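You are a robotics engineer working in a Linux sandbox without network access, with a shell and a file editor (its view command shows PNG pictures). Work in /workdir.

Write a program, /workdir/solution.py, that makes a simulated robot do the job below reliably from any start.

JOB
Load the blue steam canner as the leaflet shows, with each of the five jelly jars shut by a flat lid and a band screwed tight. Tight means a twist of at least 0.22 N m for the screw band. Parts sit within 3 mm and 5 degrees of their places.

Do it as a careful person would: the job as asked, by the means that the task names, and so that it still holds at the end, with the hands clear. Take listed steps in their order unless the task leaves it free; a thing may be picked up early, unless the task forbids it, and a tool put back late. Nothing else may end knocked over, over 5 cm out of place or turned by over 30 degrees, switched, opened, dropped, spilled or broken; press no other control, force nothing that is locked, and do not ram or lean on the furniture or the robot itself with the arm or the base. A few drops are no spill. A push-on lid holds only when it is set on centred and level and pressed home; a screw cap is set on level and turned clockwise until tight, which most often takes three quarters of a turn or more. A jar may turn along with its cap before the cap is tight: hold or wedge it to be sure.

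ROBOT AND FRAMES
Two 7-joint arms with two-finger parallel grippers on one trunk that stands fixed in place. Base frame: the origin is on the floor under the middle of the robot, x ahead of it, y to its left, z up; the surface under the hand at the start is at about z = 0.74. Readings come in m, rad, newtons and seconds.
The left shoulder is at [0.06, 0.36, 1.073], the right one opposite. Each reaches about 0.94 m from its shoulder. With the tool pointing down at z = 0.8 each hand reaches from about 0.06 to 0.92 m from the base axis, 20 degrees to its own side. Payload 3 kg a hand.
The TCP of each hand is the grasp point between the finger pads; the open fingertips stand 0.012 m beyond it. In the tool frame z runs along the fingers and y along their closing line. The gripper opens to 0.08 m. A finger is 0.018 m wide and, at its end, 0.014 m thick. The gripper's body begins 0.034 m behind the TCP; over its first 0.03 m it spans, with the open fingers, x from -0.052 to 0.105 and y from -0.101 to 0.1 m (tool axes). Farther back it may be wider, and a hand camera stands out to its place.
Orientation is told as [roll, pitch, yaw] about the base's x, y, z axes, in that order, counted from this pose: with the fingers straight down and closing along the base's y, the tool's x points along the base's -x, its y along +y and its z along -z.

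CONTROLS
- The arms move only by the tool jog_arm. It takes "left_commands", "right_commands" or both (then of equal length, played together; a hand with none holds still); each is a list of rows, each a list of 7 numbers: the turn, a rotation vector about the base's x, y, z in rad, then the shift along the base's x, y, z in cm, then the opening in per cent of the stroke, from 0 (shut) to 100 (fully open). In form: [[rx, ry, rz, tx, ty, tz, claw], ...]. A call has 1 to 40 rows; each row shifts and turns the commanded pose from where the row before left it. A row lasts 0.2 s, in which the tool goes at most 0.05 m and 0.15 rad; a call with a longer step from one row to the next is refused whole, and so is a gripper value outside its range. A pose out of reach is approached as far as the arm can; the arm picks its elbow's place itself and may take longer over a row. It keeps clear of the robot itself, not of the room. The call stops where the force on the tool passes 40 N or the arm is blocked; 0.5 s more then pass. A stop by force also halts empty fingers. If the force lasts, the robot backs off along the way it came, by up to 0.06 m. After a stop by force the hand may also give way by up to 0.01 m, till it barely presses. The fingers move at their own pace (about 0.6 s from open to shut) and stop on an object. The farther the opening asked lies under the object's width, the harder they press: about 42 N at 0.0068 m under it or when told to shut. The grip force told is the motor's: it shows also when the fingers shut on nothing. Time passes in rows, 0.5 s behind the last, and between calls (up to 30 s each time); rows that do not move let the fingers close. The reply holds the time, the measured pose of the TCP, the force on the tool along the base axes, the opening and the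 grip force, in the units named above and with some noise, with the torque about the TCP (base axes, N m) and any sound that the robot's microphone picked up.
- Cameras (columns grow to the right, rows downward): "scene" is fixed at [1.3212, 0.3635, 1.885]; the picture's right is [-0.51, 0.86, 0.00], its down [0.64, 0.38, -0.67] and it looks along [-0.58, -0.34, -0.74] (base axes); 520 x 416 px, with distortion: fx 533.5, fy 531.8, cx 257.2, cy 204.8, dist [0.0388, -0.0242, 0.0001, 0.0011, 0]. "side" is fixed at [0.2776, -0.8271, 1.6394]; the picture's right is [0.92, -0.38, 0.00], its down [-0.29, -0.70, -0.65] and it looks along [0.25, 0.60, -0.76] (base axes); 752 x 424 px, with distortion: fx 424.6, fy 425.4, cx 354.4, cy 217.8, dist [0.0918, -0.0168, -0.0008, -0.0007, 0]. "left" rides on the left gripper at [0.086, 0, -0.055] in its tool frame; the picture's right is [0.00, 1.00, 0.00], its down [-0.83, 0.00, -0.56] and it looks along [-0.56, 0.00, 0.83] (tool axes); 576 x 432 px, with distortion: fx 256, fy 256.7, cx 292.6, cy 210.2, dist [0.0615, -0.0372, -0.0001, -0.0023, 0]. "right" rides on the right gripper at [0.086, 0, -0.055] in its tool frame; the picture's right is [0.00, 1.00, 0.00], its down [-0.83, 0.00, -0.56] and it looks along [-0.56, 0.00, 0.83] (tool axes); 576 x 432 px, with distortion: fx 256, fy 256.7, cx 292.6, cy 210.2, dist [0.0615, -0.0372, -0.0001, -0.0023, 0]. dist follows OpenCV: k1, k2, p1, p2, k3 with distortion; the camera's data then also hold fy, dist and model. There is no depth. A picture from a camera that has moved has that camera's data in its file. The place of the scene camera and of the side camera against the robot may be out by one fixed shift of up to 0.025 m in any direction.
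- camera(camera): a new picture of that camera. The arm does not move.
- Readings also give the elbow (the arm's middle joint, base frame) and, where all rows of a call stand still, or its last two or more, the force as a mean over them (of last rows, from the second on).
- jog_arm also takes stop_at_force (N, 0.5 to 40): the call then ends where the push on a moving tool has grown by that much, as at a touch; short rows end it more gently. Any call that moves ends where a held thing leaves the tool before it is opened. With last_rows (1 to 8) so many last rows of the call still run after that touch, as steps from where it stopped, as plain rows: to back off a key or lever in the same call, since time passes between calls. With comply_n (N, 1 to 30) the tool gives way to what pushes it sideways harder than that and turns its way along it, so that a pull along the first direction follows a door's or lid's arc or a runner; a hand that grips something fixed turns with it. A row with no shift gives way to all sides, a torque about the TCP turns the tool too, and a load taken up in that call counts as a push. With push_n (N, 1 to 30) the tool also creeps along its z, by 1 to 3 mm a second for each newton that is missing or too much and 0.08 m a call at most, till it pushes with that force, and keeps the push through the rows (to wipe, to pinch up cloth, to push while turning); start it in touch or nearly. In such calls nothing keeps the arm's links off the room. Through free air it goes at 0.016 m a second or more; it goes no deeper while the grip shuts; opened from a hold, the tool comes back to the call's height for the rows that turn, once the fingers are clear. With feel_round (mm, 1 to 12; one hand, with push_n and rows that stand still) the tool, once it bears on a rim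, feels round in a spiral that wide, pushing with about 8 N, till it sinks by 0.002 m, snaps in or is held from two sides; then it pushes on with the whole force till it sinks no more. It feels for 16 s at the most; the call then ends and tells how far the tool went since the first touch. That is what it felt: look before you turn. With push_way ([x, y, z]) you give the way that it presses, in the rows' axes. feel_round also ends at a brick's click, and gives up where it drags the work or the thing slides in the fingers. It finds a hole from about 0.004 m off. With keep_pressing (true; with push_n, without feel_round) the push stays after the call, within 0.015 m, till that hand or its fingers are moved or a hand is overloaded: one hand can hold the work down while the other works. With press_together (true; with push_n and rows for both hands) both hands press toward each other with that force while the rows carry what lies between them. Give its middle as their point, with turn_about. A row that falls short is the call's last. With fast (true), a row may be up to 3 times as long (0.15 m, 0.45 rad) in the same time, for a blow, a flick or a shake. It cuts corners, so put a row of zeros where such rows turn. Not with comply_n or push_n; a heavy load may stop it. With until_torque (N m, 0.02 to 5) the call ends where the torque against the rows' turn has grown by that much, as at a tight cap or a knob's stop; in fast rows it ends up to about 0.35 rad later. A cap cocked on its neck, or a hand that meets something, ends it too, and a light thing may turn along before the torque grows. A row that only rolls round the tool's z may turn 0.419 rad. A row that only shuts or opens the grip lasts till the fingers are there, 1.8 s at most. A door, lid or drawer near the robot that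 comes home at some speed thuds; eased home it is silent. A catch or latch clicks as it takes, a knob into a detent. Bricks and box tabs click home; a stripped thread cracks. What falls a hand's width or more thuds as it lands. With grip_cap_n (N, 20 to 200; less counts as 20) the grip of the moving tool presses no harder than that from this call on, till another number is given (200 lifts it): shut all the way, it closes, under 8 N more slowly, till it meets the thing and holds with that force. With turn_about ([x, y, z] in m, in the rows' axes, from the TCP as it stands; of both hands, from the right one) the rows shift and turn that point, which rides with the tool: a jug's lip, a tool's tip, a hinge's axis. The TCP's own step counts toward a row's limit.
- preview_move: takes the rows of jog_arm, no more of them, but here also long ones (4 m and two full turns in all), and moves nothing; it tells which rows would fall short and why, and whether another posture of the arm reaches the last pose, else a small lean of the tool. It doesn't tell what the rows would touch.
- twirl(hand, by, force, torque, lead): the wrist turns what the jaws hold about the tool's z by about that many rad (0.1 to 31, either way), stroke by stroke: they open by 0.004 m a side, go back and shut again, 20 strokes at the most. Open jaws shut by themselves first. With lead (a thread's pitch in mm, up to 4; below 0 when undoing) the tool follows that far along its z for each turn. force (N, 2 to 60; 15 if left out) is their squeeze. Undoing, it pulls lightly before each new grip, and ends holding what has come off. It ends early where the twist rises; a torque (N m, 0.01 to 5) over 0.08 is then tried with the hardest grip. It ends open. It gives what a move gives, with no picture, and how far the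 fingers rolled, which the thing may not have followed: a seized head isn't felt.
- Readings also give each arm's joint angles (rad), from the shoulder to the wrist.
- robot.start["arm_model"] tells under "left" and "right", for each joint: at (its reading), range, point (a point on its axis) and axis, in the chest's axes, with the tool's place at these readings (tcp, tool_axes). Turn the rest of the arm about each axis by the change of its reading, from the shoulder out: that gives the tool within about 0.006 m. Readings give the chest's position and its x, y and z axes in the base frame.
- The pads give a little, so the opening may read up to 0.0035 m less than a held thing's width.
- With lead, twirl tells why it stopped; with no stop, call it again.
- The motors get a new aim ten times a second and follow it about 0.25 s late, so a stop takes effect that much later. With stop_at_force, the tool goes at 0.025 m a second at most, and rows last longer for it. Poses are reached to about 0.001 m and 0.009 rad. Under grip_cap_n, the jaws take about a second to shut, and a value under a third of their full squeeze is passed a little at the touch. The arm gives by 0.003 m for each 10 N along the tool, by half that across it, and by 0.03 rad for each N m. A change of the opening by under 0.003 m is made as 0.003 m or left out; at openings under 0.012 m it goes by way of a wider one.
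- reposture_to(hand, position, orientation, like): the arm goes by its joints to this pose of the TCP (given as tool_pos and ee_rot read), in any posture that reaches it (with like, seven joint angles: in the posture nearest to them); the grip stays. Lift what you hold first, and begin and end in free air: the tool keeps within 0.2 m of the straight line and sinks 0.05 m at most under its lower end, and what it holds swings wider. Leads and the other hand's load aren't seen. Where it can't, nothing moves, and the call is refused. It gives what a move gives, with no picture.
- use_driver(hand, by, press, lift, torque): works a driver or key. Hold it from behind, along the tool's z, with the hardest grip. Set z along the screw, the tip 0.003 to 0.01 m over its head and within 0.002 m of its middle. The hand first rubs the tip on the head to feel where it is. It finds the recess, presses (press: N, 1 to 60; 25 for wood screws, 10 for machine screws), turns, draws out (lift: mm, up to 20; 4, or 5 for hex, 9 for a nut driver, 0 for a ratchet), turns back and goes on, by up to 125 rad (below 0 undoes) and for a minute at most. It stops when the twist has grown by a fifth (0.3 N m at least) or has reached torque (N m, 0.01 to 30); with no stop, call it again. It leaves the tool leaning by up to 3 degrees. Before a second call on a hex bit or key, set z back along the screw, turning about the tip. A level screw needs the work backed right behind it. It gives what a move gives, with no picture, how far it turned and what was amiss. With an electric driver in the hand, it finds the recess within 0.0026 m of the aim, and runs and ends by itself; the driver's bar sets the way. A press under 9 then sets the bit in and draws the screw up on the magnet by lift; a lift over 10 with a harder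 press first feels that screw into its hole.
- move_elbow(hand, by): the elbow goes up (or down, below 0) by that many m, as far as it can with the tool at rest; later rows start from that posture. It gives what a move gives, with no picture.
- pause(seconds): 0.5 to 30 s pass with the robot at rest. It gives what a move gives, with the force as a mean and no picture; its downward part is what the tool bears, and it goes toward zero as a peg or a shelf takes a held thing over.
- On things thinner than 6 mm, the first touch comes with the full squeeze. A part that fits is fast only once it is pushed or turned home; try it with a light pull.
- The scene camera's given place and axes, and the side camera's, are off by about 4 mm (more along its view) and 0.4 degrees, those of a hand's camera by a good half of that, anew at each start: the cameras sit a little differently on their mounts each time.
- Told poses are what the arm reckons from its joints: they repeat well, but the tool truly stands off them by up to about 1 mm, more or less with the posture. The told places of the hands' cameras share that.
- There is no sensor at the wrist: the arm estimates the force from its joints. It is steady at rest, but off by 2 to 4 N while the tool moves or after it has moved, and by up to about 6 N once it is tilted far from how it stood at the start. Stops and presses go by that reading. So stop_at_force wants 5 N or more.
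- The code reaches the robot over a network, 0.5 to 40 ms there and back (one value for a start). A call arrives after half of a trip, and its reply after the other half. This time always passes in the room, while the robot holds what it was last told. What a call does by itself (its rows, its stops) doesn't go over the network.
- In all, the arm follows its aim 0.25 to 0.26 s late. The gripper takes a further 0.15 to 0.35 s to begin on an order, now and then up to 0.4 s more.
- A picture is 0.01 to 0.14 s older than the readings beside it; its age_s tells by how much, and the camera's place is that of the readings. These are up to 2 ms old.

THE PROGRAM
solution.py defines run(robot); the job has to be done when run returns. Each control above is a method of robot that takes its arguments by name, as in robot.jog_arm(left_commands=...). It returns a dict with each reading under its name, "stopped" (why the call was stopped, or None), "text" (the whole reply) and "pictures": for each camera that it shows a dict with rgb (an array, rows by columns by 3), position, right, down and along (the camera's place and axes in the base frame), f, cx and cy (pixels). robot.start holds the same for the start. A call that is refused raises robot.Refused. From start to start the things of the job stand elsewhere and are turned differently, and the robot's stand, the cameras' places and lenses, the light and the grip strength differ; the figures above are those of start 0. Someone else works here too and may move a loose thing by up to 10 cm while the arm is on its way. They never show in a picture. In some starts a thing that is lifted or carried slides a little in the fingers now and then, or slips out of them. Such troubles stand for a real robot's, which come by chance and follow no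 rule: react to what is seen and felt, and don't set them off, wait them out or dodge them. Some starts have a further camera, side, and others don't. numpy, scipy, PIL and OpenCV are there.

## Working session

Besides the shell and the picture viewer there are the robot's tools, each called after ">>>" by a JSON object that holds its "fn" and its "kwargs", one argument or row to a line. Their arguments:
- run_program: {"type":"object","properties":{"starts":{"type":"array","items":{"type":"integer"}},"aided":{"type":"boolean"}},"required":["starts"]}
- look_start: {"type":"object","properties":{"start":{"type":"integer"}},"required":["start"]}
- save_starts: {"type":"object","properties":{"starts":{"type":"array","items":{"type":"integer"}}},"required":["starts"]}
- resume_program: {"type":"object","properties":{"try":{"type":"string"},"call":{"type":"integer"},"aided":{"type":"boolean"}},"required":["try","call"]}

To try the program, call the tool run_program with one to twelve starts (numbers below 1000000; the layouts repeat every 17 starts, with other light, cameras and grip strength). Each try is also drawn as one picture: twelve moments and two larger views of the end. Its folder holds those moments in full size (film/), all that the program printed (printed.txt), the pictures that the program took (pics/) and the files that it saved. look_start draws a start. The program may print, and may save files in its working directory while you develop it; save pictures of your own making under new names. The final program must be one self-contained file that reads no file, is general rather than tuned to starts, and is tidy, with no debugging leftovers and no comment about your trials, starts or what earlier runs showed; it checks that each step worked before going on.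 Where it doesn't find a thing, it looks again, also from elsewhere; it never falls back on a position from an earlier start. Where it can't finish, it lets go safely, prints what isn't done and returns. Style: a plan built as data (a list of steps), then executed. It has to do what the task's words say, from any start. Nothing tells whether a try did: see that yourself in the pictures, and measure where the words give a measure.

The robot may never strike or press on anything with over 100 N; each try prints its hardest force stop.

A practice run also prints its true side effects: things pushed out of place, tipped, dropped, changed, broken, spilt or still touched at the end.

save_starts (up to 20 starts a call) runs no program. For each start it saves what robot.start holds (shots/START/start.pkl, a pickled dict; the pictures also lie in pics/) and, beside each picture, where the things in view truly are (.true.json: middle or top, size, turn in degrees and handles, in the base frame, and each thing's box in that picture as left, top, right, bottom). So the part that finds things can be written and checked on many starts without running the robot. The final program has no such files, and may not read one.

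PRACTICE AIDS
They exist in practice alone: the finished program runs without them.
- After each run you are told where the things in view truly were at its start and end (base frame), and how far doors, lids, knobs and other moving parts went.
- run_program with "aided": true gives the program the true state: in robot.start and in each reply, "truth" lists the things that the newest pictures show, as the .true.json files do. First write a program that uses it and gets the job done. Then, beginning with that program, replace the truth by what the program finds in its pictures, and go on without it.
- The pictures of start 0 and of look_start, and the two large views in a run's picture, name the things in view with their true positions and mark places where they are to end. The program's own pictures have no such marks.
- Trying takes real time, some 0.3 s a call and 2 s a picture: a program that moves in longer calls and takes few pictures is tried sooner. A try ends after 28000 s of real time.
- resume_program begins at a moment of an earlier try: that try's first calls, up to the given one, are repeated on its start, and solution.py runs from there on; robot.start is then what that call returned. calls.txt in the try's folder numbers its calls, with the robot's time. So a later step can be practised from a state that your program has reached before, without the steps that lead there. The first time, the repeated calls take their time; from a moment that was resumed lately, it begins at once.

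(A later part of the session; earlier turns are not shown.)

```bash
cd /workdir; ls; ls dev; md5sum solution.py dev/final_v2.py; wc -l dev/{head,consts,view,find,motion,job,plan,debug}.py; cat dev/build.sh
```

```text
dev
pics
runs
shots
solution.py
start0
v
armdata.py
base.py
build.sh
cache_009_start1_left.pkl
cache_009_start1_right.pkl
cache_009_start2_left.pkl
cache_009_start2_right.pkl
cache_009_start3_left.pkl
cache_009_start3_right.pkl
cache_009_start4_left.pkl
cache_009_start4_right.pkl
cache_009_start6_left.pkl
cache_009_start6_right.pkl
cache_009_start9_left.pkl
cache_009_start9_right.pkl
cache_011_start17_left.pkl
cache_011_start17_right.pkl
cache_011_start18_right.pkl
cache_011_start19_left.pkl
cache_011_start19_right.pkl
cache_011_start20_left.pkl
cache_011_start20_right.pkl
cache_011_start21_left.pkl
cache_011_start21_right.pkl
cache_011_start22_left.pkl
cache_011_start22_right.pkl
cache_011_start23_left.pkl
cache_011_start23_right.pkl
cache_011_start26_left.pkl
cache_011_start26_right.pkl
cache_011_start28_left.pkl
cache_011_start28_right.pkl
cache_011_start30_left.pkl
cache_011_start30_right.pkl
cache_011_start31_left.pkl
cache_011_start31_right.pkl
cache_011_start32_left.pkl
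cache_011_start32_right.pkl
cal011.pkl
col.pkl
consts.py
consts_v7.py
debug.py
dv.py
ed.py
ends.py
exp10.py
final_v1.py
final_v2.py
find.py
find_v2.py
find_v7.py
fits.py
head.py
job.py
job_v1.py
job_v10.py
job_v2.py
job_v3.py
job_v4.py
job_v5.py
job_v6.py
job_v7.py
job_v8.py
job_v9.py
kin.py
lg
lib.py
motion.py
motion_old.py
motion_v4.py
motion_v6.py
motion_v8.py
o0
o1
off.py
plan.py
pp.py
pr.sh
sm
t1.py
t10.py
t11.py
t12.py
t13.py
t14.py
t15.py
t16.py
t17.py
t18.py
t19.py
t2.py
t20.py
t21.py
t22.py
t23.py
t24.py
t25.py
t26.py
t27.py
t28.py
t29.py
t3.py
t30.py
t31.py
t32.py
t33.py
t34.py
t35.py
t36.py
t37.py
t38.py
t39.py
t4.py
t40.py
t41.py
t5.py
t6.py
t7.py
t8.py
t9.py
view.py
x1.py
x10.py
x11.py
x12.py
x2.py
x2band.py
x2jar.py
x3.py
x4.py
x5.py
x6.py
x7.py
x8.py
x9.py
xdrop.py
xdrop2.py
749a2666b227fb61450fb08001d4c835  solution.py
749a2666b227fb61450fb08001d4c835  dev/final_v2.py
   49 dev/head.py
   80 dev/consts.py
   89 dev/view.py
  240 dev/find.py
  180 dev/motion.py
  803 dev/job.py
   52 dev/plan.py
  118 dev/debug.py
 1611 total
#!/bin/bash
# build.sh [debug [extra.py | RUN CALL [COUNT]]]
cd /workdir/dev
{ cat head.py consts.py; echo; cat view.py; echo; cat find.py motion.py job.py plan.py
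  [ "$1" = debug ] && cat debug.py
  if [ -n "$3" ]; then echo "def run(robot): resume(robot, '$2', $3, ${4:-99})"; elif [ -n "$2" ]; then cat $2; fi; } > ../solution.py
python3 -c "import ast;ast.parse(open('/workdir/solution.py').read())" && wc -l ../solution.py
```

```bash
cd /workdir; cat dev/head.py dev/consts.py dev/plan.py
```

```text
"""Loads the steam canner in the leaflet's order: rack, jars, lids, bands screwed tight, dome and thermometer.

All things are found with the hands' cameras. The plan is a list of steps; each step checks its own result, and one
that goes wrong is tried again after a new look at the table. Lengths are in m and angles in rad, in the base frame.
A thing's foot is the middle of its underside.
"""
import itertools
from collections import namedtuple

import cv2
import numpy as np
from scipy import ndimage
from scipy.optimize import least_squares
from scipy.spatial.transform import Rotation

TABLE = 0.74
UP = np.array([0.0, 0.0, 1.0])
TOOL_DOWN = np.diag([-1.0, 1.0, -1.0])


def unit(v):
    v = np.asarray(v, float)
    return v / np.linalg.norm(v, axis=-1, keepdims=True)


def turn(vector):
    return Rotation.from_rotvec(vector).as_matrix()


def heading(angle):
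    return np.stack([np.cos(angle), np.sin(angle), np.zeros_like(angle)], -1)


def wrap(angle):
    return (angle + np.pi) % (2 * np.pi) - np.pi


def at(point, z):
    return np.array([point[0], point[1], z], float)


def apart(a, b):
    """The level distance between points."""
    return np.linalg.norm(np.asarray(a)[..., :2] - np.asarray(b)[..., :2], axis=-1)


def bearing(point, origin):
    return np.arctan2(point[1] - origin[1], point[0] - origin[0])


# A finger from its tip to its root: z in the tool's axes, then its inner and outer face from the jaw's opening.
FINGER = [(0.012, -0.001, 0.015), (-0.010, 0.0, 0.018), (-0.030, 0.006, 0.030), (-0.045, 0.0, 0.036)]
POCKET_RADIUS, HOLE_RADIUS, PLATE = 0.060, 0.016, 0.011
DIAL_RADIUS, DIAL_HALF, STEM_RADIUS, STEM_TIP = 0.0196, 0.005, 0.003, 0.042
RAIL, JAR_RIM, KNOB_TOP, FINGERTIP = 0.758, 0.813, 0.094, 0.012
OVER_PAN, CRUISE, HIGH = 0.792, 0.895, 0.935
PROBES = np.array([(0, 0, 0), (1, 0, 0), (-1, 0, 0), (0, 1, 0), (0, -1, 0), (2, 0, 0), (-2, 0, 0)])
AHEAD = np.array([0.7, 0.0, TABLE])  # the middle of the area that is searched
YAWS = np.radians(np.arange(-180, 180, 6))
RACK_PLAY = np.radians(np.arange(-9, 10, 1.5))
EASY_POSTURE = [0.0, -0.55, 0.0, 2.7, 0.0, 1.0, 0.0]
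SIDEWAYS_POSTURE = [0.4, 0.3, -0.3, 2.3, 1.4, 1.6, -2.0]

# How a round thing looks: its edges as circles (radius, height over its foot) and how well they must fit,
# then a circle on it, its colour there and the share of the circle that must show it.
Look = namedtuple("Look", "circles fit probe colour share")
LOOKS = {
    "pan": Look([(0.110, 0.0375), (0.1045, 0.0375), (0.0963, 0.026)], 0.12, (0.106, 0.035), "blue", 0.1),
    "rack": Look([(0.0936, 0.011), (0.011, 0.060)], 0.2, (0.080, 0.011), "metal", 0.3),
    "knob": Look([(0.0105, 0.060), (0.011, 0.049)], 0.18, (0.006, 0.060), "black", 0.3),
    "jar": Look([(0.0193, 0.058), (0.0222, 0.058), (0.0193, 0.051)], 0.22, (0.014, 0.055), "jelly", 0.25),
    "lid": Look([(0.023, 0.003), (0.023, 0.0028), (0.0186, 0.003)], 0.3, (0.012, 0.002), "metal", 0.5),
    "band": Look([(0.0182, 0.013), (0.0258, 0.013)], 0.25, (0.022, 0.013), "gold", 0.4),
    "shut jar": Look([(0.0182, 0.061), (0.0258, 0.061)], 0.25, (0.022, 0.061), "gold", 0.4),
    "dial": Look([(0.0191, 0.1045)], 0.25, (0.01, 0.1045), "pale", 0.7),
    "dome": Look([(0.018, 0.094), (0.0053, 0.094), (0.018, 0.080)], 0.25, (0.012, 0.094), "black", 0.0),
    "block": Look([(0.0036, 0.027)], 0.1, (0.0, 0.027), "spot", 0.0),
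}

# A thing that may lie anyhow, about its middle and along its axis: half its height, its rims (radius, level and how
# much of them shows from the far end), its wall (radius, from, to), coloured rings (radius, level, colour), the ways
# in which it rests (tilt of the axis, height of the middle) and how well it must fit.
Body = namedtuple("Body", "half rims wall patches rests fit")
BODIES = {
    "thermometer": Body(0.005, [(0.0191, 0.005, 0.5), (0.0196, -0.005, 0.5)], (0.003, -0.042, -0.007),
                        [(0.0157, 0.0, "metal")], [(3.14, 0.005), (1.13, 0.02), (0.26, 0.0406)], 0.165),
    "jar": Body(0.029, [(0.0193, 0.022, 0.5), (0.0222, 0.029, 0.5), (0.0235, -0.025, 0.5)], (0.0235, -0.025, 0.011),
                [(0.012, 0.0, "jelly")], [(0, 0.029), (1.57, 0.0255), (3.14, 0.029)], 0.18),
    "shut jar": Body(0.029, [(0.0258, 0.032, 0.5), (0.0182, 0.032, 0), (0.0258, 0.019, 0.5), (0.0235, -0.025, 0.5)],
                     (0.0235, -0.025, 0.011), [(0.012, 0.0, "jelly"), (0.022, 0.032, "gold")],
                     [(0, 0.029), (1.57, 0.0255), (3.14, 0.032)], 0.24),
    "lid": Body(0.002, [(0.023, 0.001, 0.5), (0.023, -0.001, 0.5), (0.0186, 0.001, 0), (0.0186, -0.001, 0)],
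                (0.023, -0.001, 0.001), [(0.021, 0.001, "metal"), (0.021, -0.001, "jelly")],
                [(0, 0.002), (0, 0.01), (0, 0.02), (0.2, 0.006), (0.45, 0.013), (0.45, 0.019)], 0.33),
    "band": Body(0.0065, [(0.0258, 0.0065, 0.5), (0.0182, 0.0065, 1), (0.0258, -0.0065, 0.5), (0.0235, -0.0065, 0)],
                 (0.0258, -0.0065, 0.0065), [(0.0245, 0.0, "gold")],
                 [(0, 0.0065), (3.14, 0.0065), (0, 0.0145), (0.3, 0.013), (2.84, 0.013), (1.57, 0.0258)], 0.25),
}
RESTS_IN_RACK = [(0.2, 0.048), (0.4, 0.051), (0.6, 0.052), (0.8, 0.053), (1.1, 0.054), (1.4, 0.054), (3.14, 0.046)]

# How a part is handled: the height of the grip over its foot, its width there, the jaws' opening round it,
# how far the hand may lean, and the height of its foot when it sits in the canner.
Part = namedtuple("Part", "grip width opening lean seat")
PARTS = {
    "rack": Part(0.056, 0.0215, 0.040, 0.55, 0.744),
    "jar": Part(0.045, 0.051, 0.064, 0.45, 0.755),
    "lid": Part(0.0105, 0.044, 0.058, 0.0, 0.8115),
    "band": Part(0.015, 0.050, 0.062, 0.0, 0.8076),
    "shut jar": Part(0.050, 0.051, 0.062, 0.2, 0.755),
    "dome": Part(0.087, 0.0355, 0.056, 0.55, 0.768),
}

# What is seen of a jar in each of its states: the kind of look and the height of that look's foot.
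TOPS = {"jar": ("jar", 0.755), "lid": ("lid", 0.8115), "tight": ("shut jar", 0.755)}

# The room that a thing takes, as rings round its foot: inner radius, outer radius, height.
SHAPES = {
    "pan": [(0.095, 0.111, 0.038)],
    "rack": [(-1, 0.094, 0.024), (-1, 0.011, 0.062)],
    "jar": [(-1, 0.026, 0.061)],
    "lid": [(-1, 0.023, 0.003)],
    "band": [(-1, 0.026, 0.013)],
    "shut jar": [(-1, 0.026, 0.061)],
    "dome": [(-1, 0.103, 0.055), (-1, 0.085, 0.068), (-1, 0.05, 0.076), (-1, 0.018, 0.094)],
    "block": [(-1, 0.034, 0.027)],
    "rail": [(-1, 0.012, 0.0), (-1, 0.031, -0.010)],
    "meter": [(-1, 0.032, 0.040), (-1, 0.02, 0.0505)],
    "bump": [(-1, 0.0, 0.003)],
}


Step = namedtuple("Step", "name action")


def make_plan(job):
    """The leaflet's steps, in their order."""
    plan = [
        Step("find the parts", job.survey),
        Step("check the right camera", lambda: job.calibrate_camera(job.right)),
        Step("rack into the pan", job.load_rack),
        Step("check the left camera", lambda: job.calibrate_camera(job.left)),
    ]
    plan += [Step(f"jar {n} into the rack", job.load_jar) for n in range(1, 6)]
    plan += [Step(f"lid {n} on its jar", job.load_lid) for n in range(1, 6)]
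    for n in range(1, 6):
        plan.append(Step(f"band {n} on its jar", job.load_band))
        plan.append(Step(f"band {n} screwed down", job.screw_down))
        plan.append(Step(f"band {n} tight", job.tighten))
    return plan + [
        Step("rack in the pan's middle", job.centre_rack),
        Step("dome on the pan", job.load_dome),
        Step("thermometer into the dome", job.load_meter),
    ]


def carry_out(job, step):
    """Try a step; after trouble, let go, look at the table anew and try again."""
    for attempt in range(12):
        try:
            job.attempt = attempt
            if attempt:
                job.let_go()
                job.survey()
            step.action()
            return True
        except Exception as trouble:  # whatever it was, nothing may be left hanging in a hand
            print(f"{step.name}: {trouble}")
    return False


def run(robot):
    """Carry out the plan as far as it goes, take the hands clear and tell what is left."""
    job = Job(robot)
    plan = make_plan(job)
    done = list(itertools.takewhile(lambda step: carry_out(job, step), plan))
    try:
        job.let_go()
    except (Trouble, robot.Refused) as trouble:
        print(f"taking the hands clear: {trouble}")
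    left = [step.name for step in plan[len(done):]]
    print(f"Not done: {', '.join(left)}." if left else "The canner is loaded.")
```

```bash
cd /workdir; sed -n 1,420p dev/job.py
```

```text
class Job:
    """What is known of the table and the canner, and the steps of the work."""

    def __init__(self, robot):
        readings = dict(robot.start)
        self.left, self.right = Arm(robot, readings, "left"), Arm(robot, readings, "right")
        self.pan = None
        self.rack, self.rack_yaw = None, None
        self.pockets = ["empty"] * 5  # then jar, lid, band, screwed, lifted and tight
        self.jars = np.zeros((5, 3))
        self.dome = None
        self.table = {kind: [] for kind in SHAPES}
        self.misses = {kind: [] for kind in SHAPES}
        self.views = []
        self.attempt = 0

    def missing(self):
        """How many things of each kind are still outside the canner."""
        jars, lids, bands = np.cumsum([self.pockets.count(state) for state in ("empty", "jar", "lid")])
        return {"rack": int(self.rack is None), "jar": jars, "lid": lids, "band": bands,
                "shut jar": self.pockets.count("lifted"), "dome": int(self.dome is None), "block": 1}

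    def seated(self):
        """The feet of the jars that stand in the rack."""
        return [foot for foot, state in zip(self.jars, self.pockets) if state not in ("empty", "lifted")]

    # Getting about

    @property
    def cruise(self):
        """The height at which a hand passes over everything."""
        return CRUISE if self.dome is None else HIGH

    def other(self, arm):
        return self.right if arm is self.left else self.left

    def route(self, arm, point, axes):
        """Up, in from the leaflet and the edge of the reach, across while turning, out and down."""
        height = max(point[2], HIGH if arm.hold and arm.hold.kind == "dome" else self.cruise)
        swing = Rotation.from_matrix(axes @ arm.axes.T).magnitude()
        if apart(point, arm.pos) < 0.008 and swing < 0.05:
            return [(point, axes)]

        def inside(end):
            end = at(end, max(height, end[2]))
            end[0] = min(end[0], np.inf if self.pan is None else self.pan[0] + 0.02)
            return end - max(0.0, apart(end, arm.shoulder) - 0.70) * heading(bearing(end, arm.shoulder))

        poses = [(at(arm.pos, max(height, arm.pos[2])), arm.axes)]
        if apart(point, arm.pos) > 0.04 or swing > 0.2:
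            poses += [(inside(arm.pos), arm.axes), (inside(point), axes)]
        poses += [(at(point, height), axes)]
        path = arm.path([(arm.within_reach(*pose), pose[1]) for pose in poses], 0.044)[1:]
        return [(arm.within_reach(*pose), pose[1]) for pose in path] + [(point, axes)]

    def travel(self, arm, point, axes):
        """Take the route to a pose; where a joint comes to its end on the way, set out anew from home."""
        if arm.lobby is not None:
            arm.straighten()
        try:
            arm.follow(self.route(arm, point, axes))
        except OutOfReach:
            arm.straighten()
            arm.follow(self.route(arm, point, axes))

    def park(self, arm):
        """Take the hand home, out of the other one's way, and undo any drift of the elbow."""
        if np.linalg.norm(arm.pos - arm.home) > 0.02:
            self.travel(arm, arm.home, attitude(0))
        if abs(arm.read("joint angles") - EASY_POSTURE).max() > 0.55:
            arm.straighten()

    def arm_for(self, point, usual, reach=0.86):
        """The usual arm, unless only the other one gets there; the idle one is taken out of the way."""
        arm = min((usual, self.other(usual)), key=lambda one: max(reach, apart(point, one.shoulder)))
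        self.park(self.other(arm))
        return arm

    def obstacles(self, point, spare, within):
        """Rings (x, y, inner radius, outer radius, top) for the things round a point, but for those within spare."""
        things = [(kind, foot) for kind, feet in self.table.items() for foot in feet]
        things += [("jar", foot) for foot in self.seated()]
        things += [(kind, foot) for kind, foot in (("rack", self.rack), ("dome", self.dome)) if foot is not None]
        things = [(kind, foot) for kind, foot in things if apart(foot, point) >= spare] + [("pan", self.pan)]
        rings = [(*foot[:2], *radii, foot[2] + top) for kind, foot in things for *radii, top in SHAPES[kind]]
        return np.array([one for one in rings if apart(one, point) < one[3] + within]).reshape(-1, 5)

    def awkwardness(self, arm, point, yaws, lean, opening, spare=0.012):
        """How badly the hand fits at the point with each of the yaws; infinite where it can't."""
        axes = attitude(yaws, lean)
        hand = point + hand_outline(opening) @ axes.swapaxes(1, 2)
        rings = np.r_[self.obstacles(point, spare, 0.15), [(0, 0, -1, 9, TABLE - 0.001)]]
        away = apart(hand[:, :, None], rings)
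        gaps = np.maximum(np.maximum(away - rings[:, 3], rings[:, 2] - away), hand[..., 2:] - rings[:, 4]).min(1)
        x, y, z = np.moveaxis(hand - self.pan, -1, 0)
        leaflet = ((x - 0.15 - 0.36 * z) * (abs(y) < 0.3)).max(1).clip(0)
        roll = abs(wrap(yaws - arm.easy_yaw(point)))
        stretch = np.maximum(arm.stretch(point, axes), arm.stretch(point + 0.04 * UP, axes))
        cost = ((1 - gaps / 0.012).clip(0) ** 2).sum(1) + 15 * leaflet + 0.01 * roll ** 2 + lean ** 2
        cost += 20 * (stretch - 0.69).clip(0)
        return np.where((gaps.min(1) > -0.002) & (roll < 2.55) & (stretch < 0.706), cost, np.inf)

    def choose(self, arm, picks, place, opening, most):
        """The number of the pick that suits the hand best, and its attitudes there and at the place, with one lean."""
        options = []
        for lean in np.linspace(-most, most, 2 * round(most / 0.07) + 1):
            *costs, later = (self.awkwardness(arm, point, YAWS, lean, opening) for point in (*picks, place))
            options += [(cost.min() + later.min(), number, YAWS[[cost.argmin(), later.argmin()]], lean)
                        for number, cost in enumerate(costs)]
        cost, number, yaws, lean = min(options, key=lambda one: one[0])
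        require(np.isfinite(cost), f"the {arm.name} hand has no room or reach there")
        return number, *attitude(yaws, lean)

    # Looking

    def look_at(self, arm, point, roll, height):
        """A view straight down on a point, with the wrist rolled from the middle of its range."""
        yaw = arm.easy_yaw(point) + roll
        self.travel(arm, arm.within_reach(at(point, height), attitude(yaw)), attitude(yaw))
        return arm.look()

    def seek(self, arm, near, find):
        """What find makes of the hand's view; where that is nothing, of views from other sides."""
        found, upright = find(arm.look()), turn(-yaw_of(arm.axes) * UP) @ arm.axes
        point = at(near, max(arm.pos[2] + 0.01, CRUISE - 0.02))
        yaws = arm.easy_yaw(near) + np.array([1.6, 0.0, -1.6])
        for yaw in sorted(yaws, key=lambda yaw: -abs(wrap(yaw - yaw_of(arm.axes))))[:2]:
            if found is None:
                axes = turn(yaw * UP) @ upright
                self.travel(arm, arm.within_reach(point, axes), axes)
                found = find(arm.look())
        return found

    def sight(self, arm, kind, near, half=0.012):
        """The foot of a thing near a point that the hand is over."""
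        foot = self.seek(arm, near, lambda view: locate(view, kind, near, half))
        require(foot is not None, f"the {kind} isn't where it was")
        return foot

    def sight_round(self, arm, kind, near, half=0.015):
        """A thing's foot as the mean of views from three sides."""
        feet = [locate(self.look_at(arm, near, roll, HIGH), kind, near, half) for roll in (2.1, 0.0, -2.1)]
        feet = np.array([foot for foot in feet if foot is not None])
        require(len(feet) > 1 and np.ptp(feet, 0).max() < 0.72 * half, f"the {kind} isn't where it was")
        return feet.mean(0)

    def survey(self):
        """Find the pan and all that still stands on the table."""
        self.views = []
        for arm in (self.left, self.right):
            self.overlook(arm, (0.52, arm.side * 0.28), -0.2)
        rough = self.find_pan() if self.pan is None else self.pan
        x, y, _ = AHEAD if rough is None else rough
        for arm in (self.right, self.left):
            self.overlook(arm, (x - 0.2, y + arm.side * 0.1), -0.2)
            self.overlook(arm, (min(x - 0.02, 0.7), y + arm.side * 0.33), -0.1)
        foot = self.find_pan()
        require(foot is not None, "the pan isn't in view")
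        self.move_pan(foot, 0.008)
        for kind, count in self.missing().items():
            self.table[kind] = self.find_loose(kind, count)
        if not self.table["rail"]:
            pairs = [(a, b) for a, b in itertools.combinations(self.table["lid"], 2) if apart(a, b) < 0.07]
            self.table["rail"] = [a + share * (b - a) for a, b in pairs for share in np.linspace(-0.35, 1.35, 8)]
        self.table["meter"] = self.find_glints()[:1]

    def find_pan(self):
        """The pan's foot in the survey's views, or None; once it is covered, going by the dome's knob."""
        kind, z = ("pan", TABLE) if self.dome is None else ("dome", self.dome[2])
        found = search(self.views, kind, at(AHEAD, z), 0.32)
        return at(found[0][1], TABLE) if found else None

    def overlook(self, arm, point, lean):
        """Add a view from high over a point to the survey; each new attempt looks from another place."""
        self.park(self.other(arm))
        arm.opening = 0.08
        self.travel(arm, at(point, 1.06) + (0, (0.0, 0.04, -0.04)[self.attempt % 3], 0), attitude(0, lean))
        self.views.append(arm.look())

    def find_glints(self):
        """Places where the thermometer may be, the likeliest first: the leaflet and the table's edge glint too."""
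        taken = [(self.pan, 0.11)] + [(foot, SHAPES[kind][0][1] + 0.008) for kind in PARTS for foot in self.table[kind]]
        front = min([self.pan[0] - 0.2] + [point[0] for point in self.table["rail"]]) - 0.03
        points = [point for _, point in search_patches(self.views, "metal", self.pan, (0.26, 0.66))
                  if point[0] > front and all(apart(point, foot) > radius for foot, radius in taken)]
        return sorted(points, key=lambda point: point[0] > self.pan[0] + 0.19 and abs(point[1] - self.pan[1]) < 0.24)

    def move_pan(self, foot, slack=0.0):
        """Note where the pan is seen; what it holds goes along when it has really moved."""
        if self.pan is not None and apart(foot, self.pan) > 0.008 and self.rack is not None:
            self.rack, self.jars = self.rack + foot - self.pan, self.jars + foot - self.pan
            self.dome = None if self.dome is None else at(foot, self.dome[2])
        if self.pan is None or apart(foot, self.pan) > slack:
            self.pan = foot

    def doubt(self, kind, foot):
        """What speaks against a find: lids belong on their rail, a band looks like a shut jar, a close look failed."""
        alike = sum(apart(foot, band) < 0.06 for band in self.table["band"]) if kind == "shut jar" else 0
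        misses = sum(apart(foot, other) < 0.025 for other in self.misses[kind])
        return 0.05 * (foot[2] < RAIL) + 0.3 * alike + 0.2 * misses

    def find_loose(self, kind, count):
        """The likeliest feet of so many parts; a mere patch of the right colour may be one that has fallen over."""
        if not count:
            return []
        levels, half = (RAIL, TABLE) if kind == "lid" else (TABLE,), (0.32, 0.66)
        found = [one for z in levels for one in search(self.views, kind, at(self.pan, z), half)]
        if kind in BODIES:
            patches = search_patches(self.views, BODIES[kind].patches[0][2], self.pan, half)
            found += [(0.15 * score, point) for score, point in patches]
        feet = []
        for _, foot in sorted(found, key=lambda one: self.doubt(kind, one[1]) - one[0]):
            near = min(apart(foot, arm.shoulder) for arm in (self.left, self.right)) < 0.92
            if near and apart(foot, self.pan) > 0.115 and all(apart(foot, other) > 0.04 for other in feet):
                feet.append(foot)
        return feet[:count]

    def calibrate_camera(self, arm):
        """Learn the true place of the hand's camera from three views of the rack's steam holes."""
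        foot = self.loose("rack")[0] if self.rack is None else self.rack
        self.park(self.other(arm))
        found = calibrate([self.look_at(arm, foot, arm.side * roll, 0.88) for roll in (2, 0, -2)], foot)
        self.misses["rack"] += [] if found else [foot]
        require(found, "the rack's holes aren't clear")
        arm.camera.mount, foot, self.rack_yaw = found
        if self.rack is None:
            self.table["rack"] = [foot]
        else:
            self.rack = foot

    def loose(self, kind):
        """The feet of the parts of a kind that are seen on the table."""
        require(self.table[kind], f"no {kind} is in view")
        return self.table[kind]

    # Taking and setting down

    def approach(self, arm, kind, foot, axes, opening):
        """Hover close over a thing; returns its foot once two looks agree on it."""
        arm.opening, top = opening, LOOKS[kind].circles[-1 if kind == "rack" else 0][1]
        self.travel(arm, arm.within_reach(at(foot, max(CRUISE, foot[2] + top + 0.06)), axes), axes)
        first = self.sight(arm, kind, foot, 0.007 if kind == "knob" else 0.02)
        require(apart(first, foot) < 0.012, f"the {kind} has moved")
        self.travel(arm, first + (top + 0.026) * UP, axes)
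        foot = self.sight(arm, kind, first, 0.008)
        require(apart(first, foot) < 0.006, f"the {kind} is moving")
        self.travel(arm, foot + (top + 0.022) * UP, axes)
        arm.align(foot + (top + 0.022) * UP, axes)
        return foot

    def grasp(self, arm, kind, point, width):
        """Close on a thing at this point. For a lid the fingertips may rest on the table, and the grip is light."""
        if kind == "lid" and arm.axes[2, 2] < -0.8:
            left = arm.creep(point + 0.005 * UP) + 0.005
            left = arm.creep(point, step=0.0004, force=5) if left < 0.007 else left
        else:
            left = arm.creep(point)
        if left > 0.0036:
            self.table["bump"] += [arm.pos + arm.axes @ (0, side * (arm.width / 2 + 0.007), 0.012) for side in (-1, 1)]
            raise Trouble(f"the hand met something on its way to the {kind}")
        self.table["bump"] = []
        arm.grip(0.0, 20 if kind == "lid" else 200)
        require(arm.holds(width), f"the {kind} isn't properly between the fingers")

    def fetch(self, arm, kind, seat):
        """Take the handiest part of a kind off the table; returns the hand's attitude for setting it on the seat."""
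        part, feet = PARTS[kind], self.loose(kind)
        self.park(self.other(arm))
        foot = feet[0]
        try:
            points = [grip_point(kind, foot) for foot in feet]
            number, pick, place = self.choose(arm, points, seat + part.grip * UP, part.opening, part.lean)
            foot = feet.pop(number)
            foot = self.approach(arm, kind, foot, pick, part.opening)
        except Trouble:
            self.misses[kind].append(foot)
            if kind in BODIES and self.put_right(self.arm_for(foot, arm, 0.78), kind, foot):
                self.misses[kind].pop()
            raise
        self.grasp(arm, kind, grip_point(kind, foot), part.width)
        arm.hold = Hold(kind, arm.pos[2] - foot[2], arm.pos, pick)
        arm.move(arm.pos + 0.015 * UP, pick, step=0.008)
        require(arm.holds(part.width), f"the {kind} slipped out")
        return place

    def lower(self, arm, seat, axes, hover, depth, aim=None):
        """Set what the hand holds on its seat, which aim finds anew in a view; depth is how far it goes in.

        Where it lands on an edge instead, the places round about are tried in turn.
        """
        kind, drop = arm.hold.kind, max(arm.hold.drop, FINGERTIP)
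        above = arm.within_reach(seat + (drop + hover) * UP, axes)
        for aside in PROBES * (0.0013 if kind == "band" else 0.0022):
            self.travel(arm, above, axes)
            require(arm.width > 0.01, f"the {kind} slipped out")
            view = arm.look()
            slide = 0.0 if kind == "lid" else slide_of(view, kind, arm.pos - drop * UP)
            if aim:
                found = aim(view)
                seat = self.seek(arm, seat, aim) if found is None else found
                require(seat is not None, f"the place for the {kind} isn't where it was")
            point = seat + (drop + slide) * UP + turn(yaw_of(axes) * UP) @ aside
            self.travel(arm, point + (depth + 0.005) * UP, axes)
            arm.align(point + (depth + 0.005) * UP, axes)
            arm.creep(point - (min(0.004, depth / 2) + max(slide, 0.0)) * UP, step=0.0015, force=6)
            require(arm.width > 0.01, f"the {kind} slipped out")
            if arm.pos[2] - point[2] < np.clip(depth - 0.0013, 0.003, 0.006):
                return seat
        raise Trouble(f"the {kind} doesn't go into its place")

    def release(self, arm, opening, rise=0.05):
        """Open the fingers and draw them up."""
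        arm.grip(opening)
        arm.hold = None
        arm.move(arm.pos + 0.02 * UP, step=0.01)
        arm.move(arm.within_reach(arm.pos + (rise - 0.02) * UP, arm.axes))

    def let_go(self):
        """Put back whatever is held, then take both hands clear."""
        for arm in sorted((self.left, self.right), key=lambda one: one.hold is not None):
            if arm.hold and arm.width > 0.003:
                self.travel(arm, arm.within_reach(arm.hold.origin + 0.08 * UP, arm.hold.axes), arm.hold.axes)
                arm.creep(at(arm.hold.origin, max(arm.hold.origin[2] - 0.006, TABLE + 0.014)), step=0.003)
            arm.hold = None
            if arm.opening == 0:
                arm.grip(min(0.08, arm.width + 0.012))
            if arm.lobby is None:
                arm.jog(arm.rows([(arm.within_reach(arm.pos + 0.04 * UP, arm.axes), arm.axes)], 0.015))
            self.park(arm)

    # Things that lie anyhow

    def inspect(self, arm, kind, near):
        """The middle and axis of a thing near a point, from views all round it, or None."""
        rolls, in_rack = np.array([2.3, 1.15, 0.0, -1.15, -2.3]), apart(near, self.pan) < 0.09
        cameras = near - 0.07 * heading(arm.easy_yaw(near) + rolls)
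        rolls = rolls if in_rack else rolls[apart(cameras, self.pan) > 0.11][:4]
        views = [self.look_at(arm, near, roll, self.cruise) for roll in rolls]
        fit, middle, axis = find_body(views, kind, near, RESTS_IN_RACK if in_rack else BODIES[kind].rests)
        return (middle, axis) if fit > BODIES[kind].fit else None

    def grip_across(self, arm, point, axis, opening, later):
        """The hand's best attitude for closing across an axis; later tells the cost of that axis in the tool's axes."""
        yaws = wrap(bearing(axis, UP) + YAWS)
        yaws, options = yaws[abs(attitude(yaws)[..., 1] @ axis) < 0.06], []
        for lean in np.linspace(-0.96, 0.96, 41):
            costs = self.awkwardness(arm, point, yaws, lean, opening)
            options += [(cost + later(axis @ axes), axes) for cost, axes in zip(costs, attitude(yaws, lean))
                        if np.isfinite(cost)]
        require(options, f"the {arm.name} hand has no room or reach there")
        return min(options, key=lambda one: one[0])[1]

    def take(self, arm, kind, point, axes, width):
        """Come down on a thing, take it and draw it out from under the pan's rim."""
        arm.opening = min(width + 0.016, 0.059)
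        self.travel(arm, point + 0.052 * UP, axes)
        arm.align(point + 0.05 * UP, axes)
        self.grasp(arm, kind, point, width)
        arm.hold = Hold(kind, 0.0, arm.pos, axes)
        clear = (point[2] < 0.78) * max(0.0, 0.136 - apart(point, self.pan)) * heading(bearing(point, self.pan))
        arm.follow([(point + 0.008 * UP, axes), (point + 0.012 * UP + clear, axes)], step=0.008)
        require(arm.holds(width), f"the {kind} slipped out")

    def set_aside(self, arm, kind, height, lean):
        """Give what the hand holds a free spot to be put back on, turned so that it can't roll to the table's front."""
        spots = level_grid(self.pan + (-0.09, -self.pan[1], height), (0.09, 0.3), 0.015).reshape(-1, 3)
        rings = self.obstacles(self.pan, 0.0, np.inf)
        room = (apart(spots[:, None], rings) - rings[:, 3]).min(1).clip(max=0.12)
        far = np.maximum(apart(spots, self.left.shoulder), apart(spots, self.right.shoulder))
        spot = spots[np.argmax(room - 0.05 * far - (far - 0.76).clip(0))]
        yaws = arm.easy_yaw(spot) + np.r_[-2.3:-0.8:0.1, 0.9:2.4:0.1]
        costs = self.awkwardness(arm, spot, yaws, lean, 0.064) + np.sin(yaws) ** 2
        arm.hold = Hold(kind, 0.0, spot, attitude(yaws[costs.argmin()], lean))

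    def face_off(self, arm, middle, lean, roll=0.0):
        """Hold a thing's middle before the other hand's open fingers, both hands leaning alike and this one rolled."""
        other, meeting = self.other(arm), np.array([self.pan[0] - 0.17, 0.0, CRUISE if lean < 1 else 1.0])
        axes, facing = (attitude(-one.side * np.pi / 2, lean) for one in (arm, other))
        axes, other.opening = axes @ turn(-arm.side * roll * UP), 0.066
        self.park(arm)
        arm.reach_in(meeting - axes @ middle, axes)
        other.reach_in(meeting - 0.07 * facing[:, 2], facing)

    def gauge(self, arm, kind, middle, axis):
        """Measure a thing in the hand from three sides; its middle and axis are in the tool's axes."""
        other, views = self.other(arm), [self.left.look(), self.right.look()]
        other.roll(-other.side * np.pi / 2)
        views.append(other.look())
        other.roll(other.side * np.pi / 2)
        fit, middle, axis = find_held(views, kind, arm.pos, arm.axes, middle, axis)
        require(fit > 0.1 and arm.width > 0.003, f"the {kind} isn't in the hand")
        return (middle - arm.pos) @ arm.axes, axis @ arm.axes

    def hand_over(self, giver, kind, middle, axis, lean, depth, width):
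        """Pass a thing to the other hand, which takes it from its top, depth short of its middle and leaning by lean.

        Its middle and axis are given in the giver's axes and returned in the taker's.
        """
        taker = self.other(giver)
        crossed = np.pi / 2 if kind in ("lid", "band") else 0.0
        self.face_off(giver, middle, (np.pi + lean + np.arctan2(axis[0], axis[2])) / 2, crossed)
        middle, axis = self.gauge(giver, kind, middle, axis)
        middle, axis, facing = giver.pos + giver.axes @ middle, giver.axes @ axis, taker.axes
        taker.align(middle - (depth + 0.027) * facing[:, 2], facing)
        self.grasp(taker, kind, middle - depth * facing[:, 2], width)
        giver.grip(0.064)
        giver.hold = None
        height, tipped = (PARTS[kind].grip, 0.0) if kind in PARTS else (STEM_TIP - 0.005, 0.6)
        self.set_aside(taker, kind, height, lean + tipped)
        giver.move(giver.pos - 0.05 * giver.axes[:, 2], step=0.01)
        return taker, (middle - taker.pos) @ taker.axes, axis @ taker.axes

    def put_right(self, arm, kind, near):
        """Whether there is a part near this point; if so, take it so that it is put back upright on a free spot."""
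        found = self.inspect(arm, kind, near)
        if not found or any(apart(found[0], foot) < 0.018 for foot in self.seated()):
            return False
        (middle, axis), part, half = found, PARTS[kind], BODIES[kind].half
```

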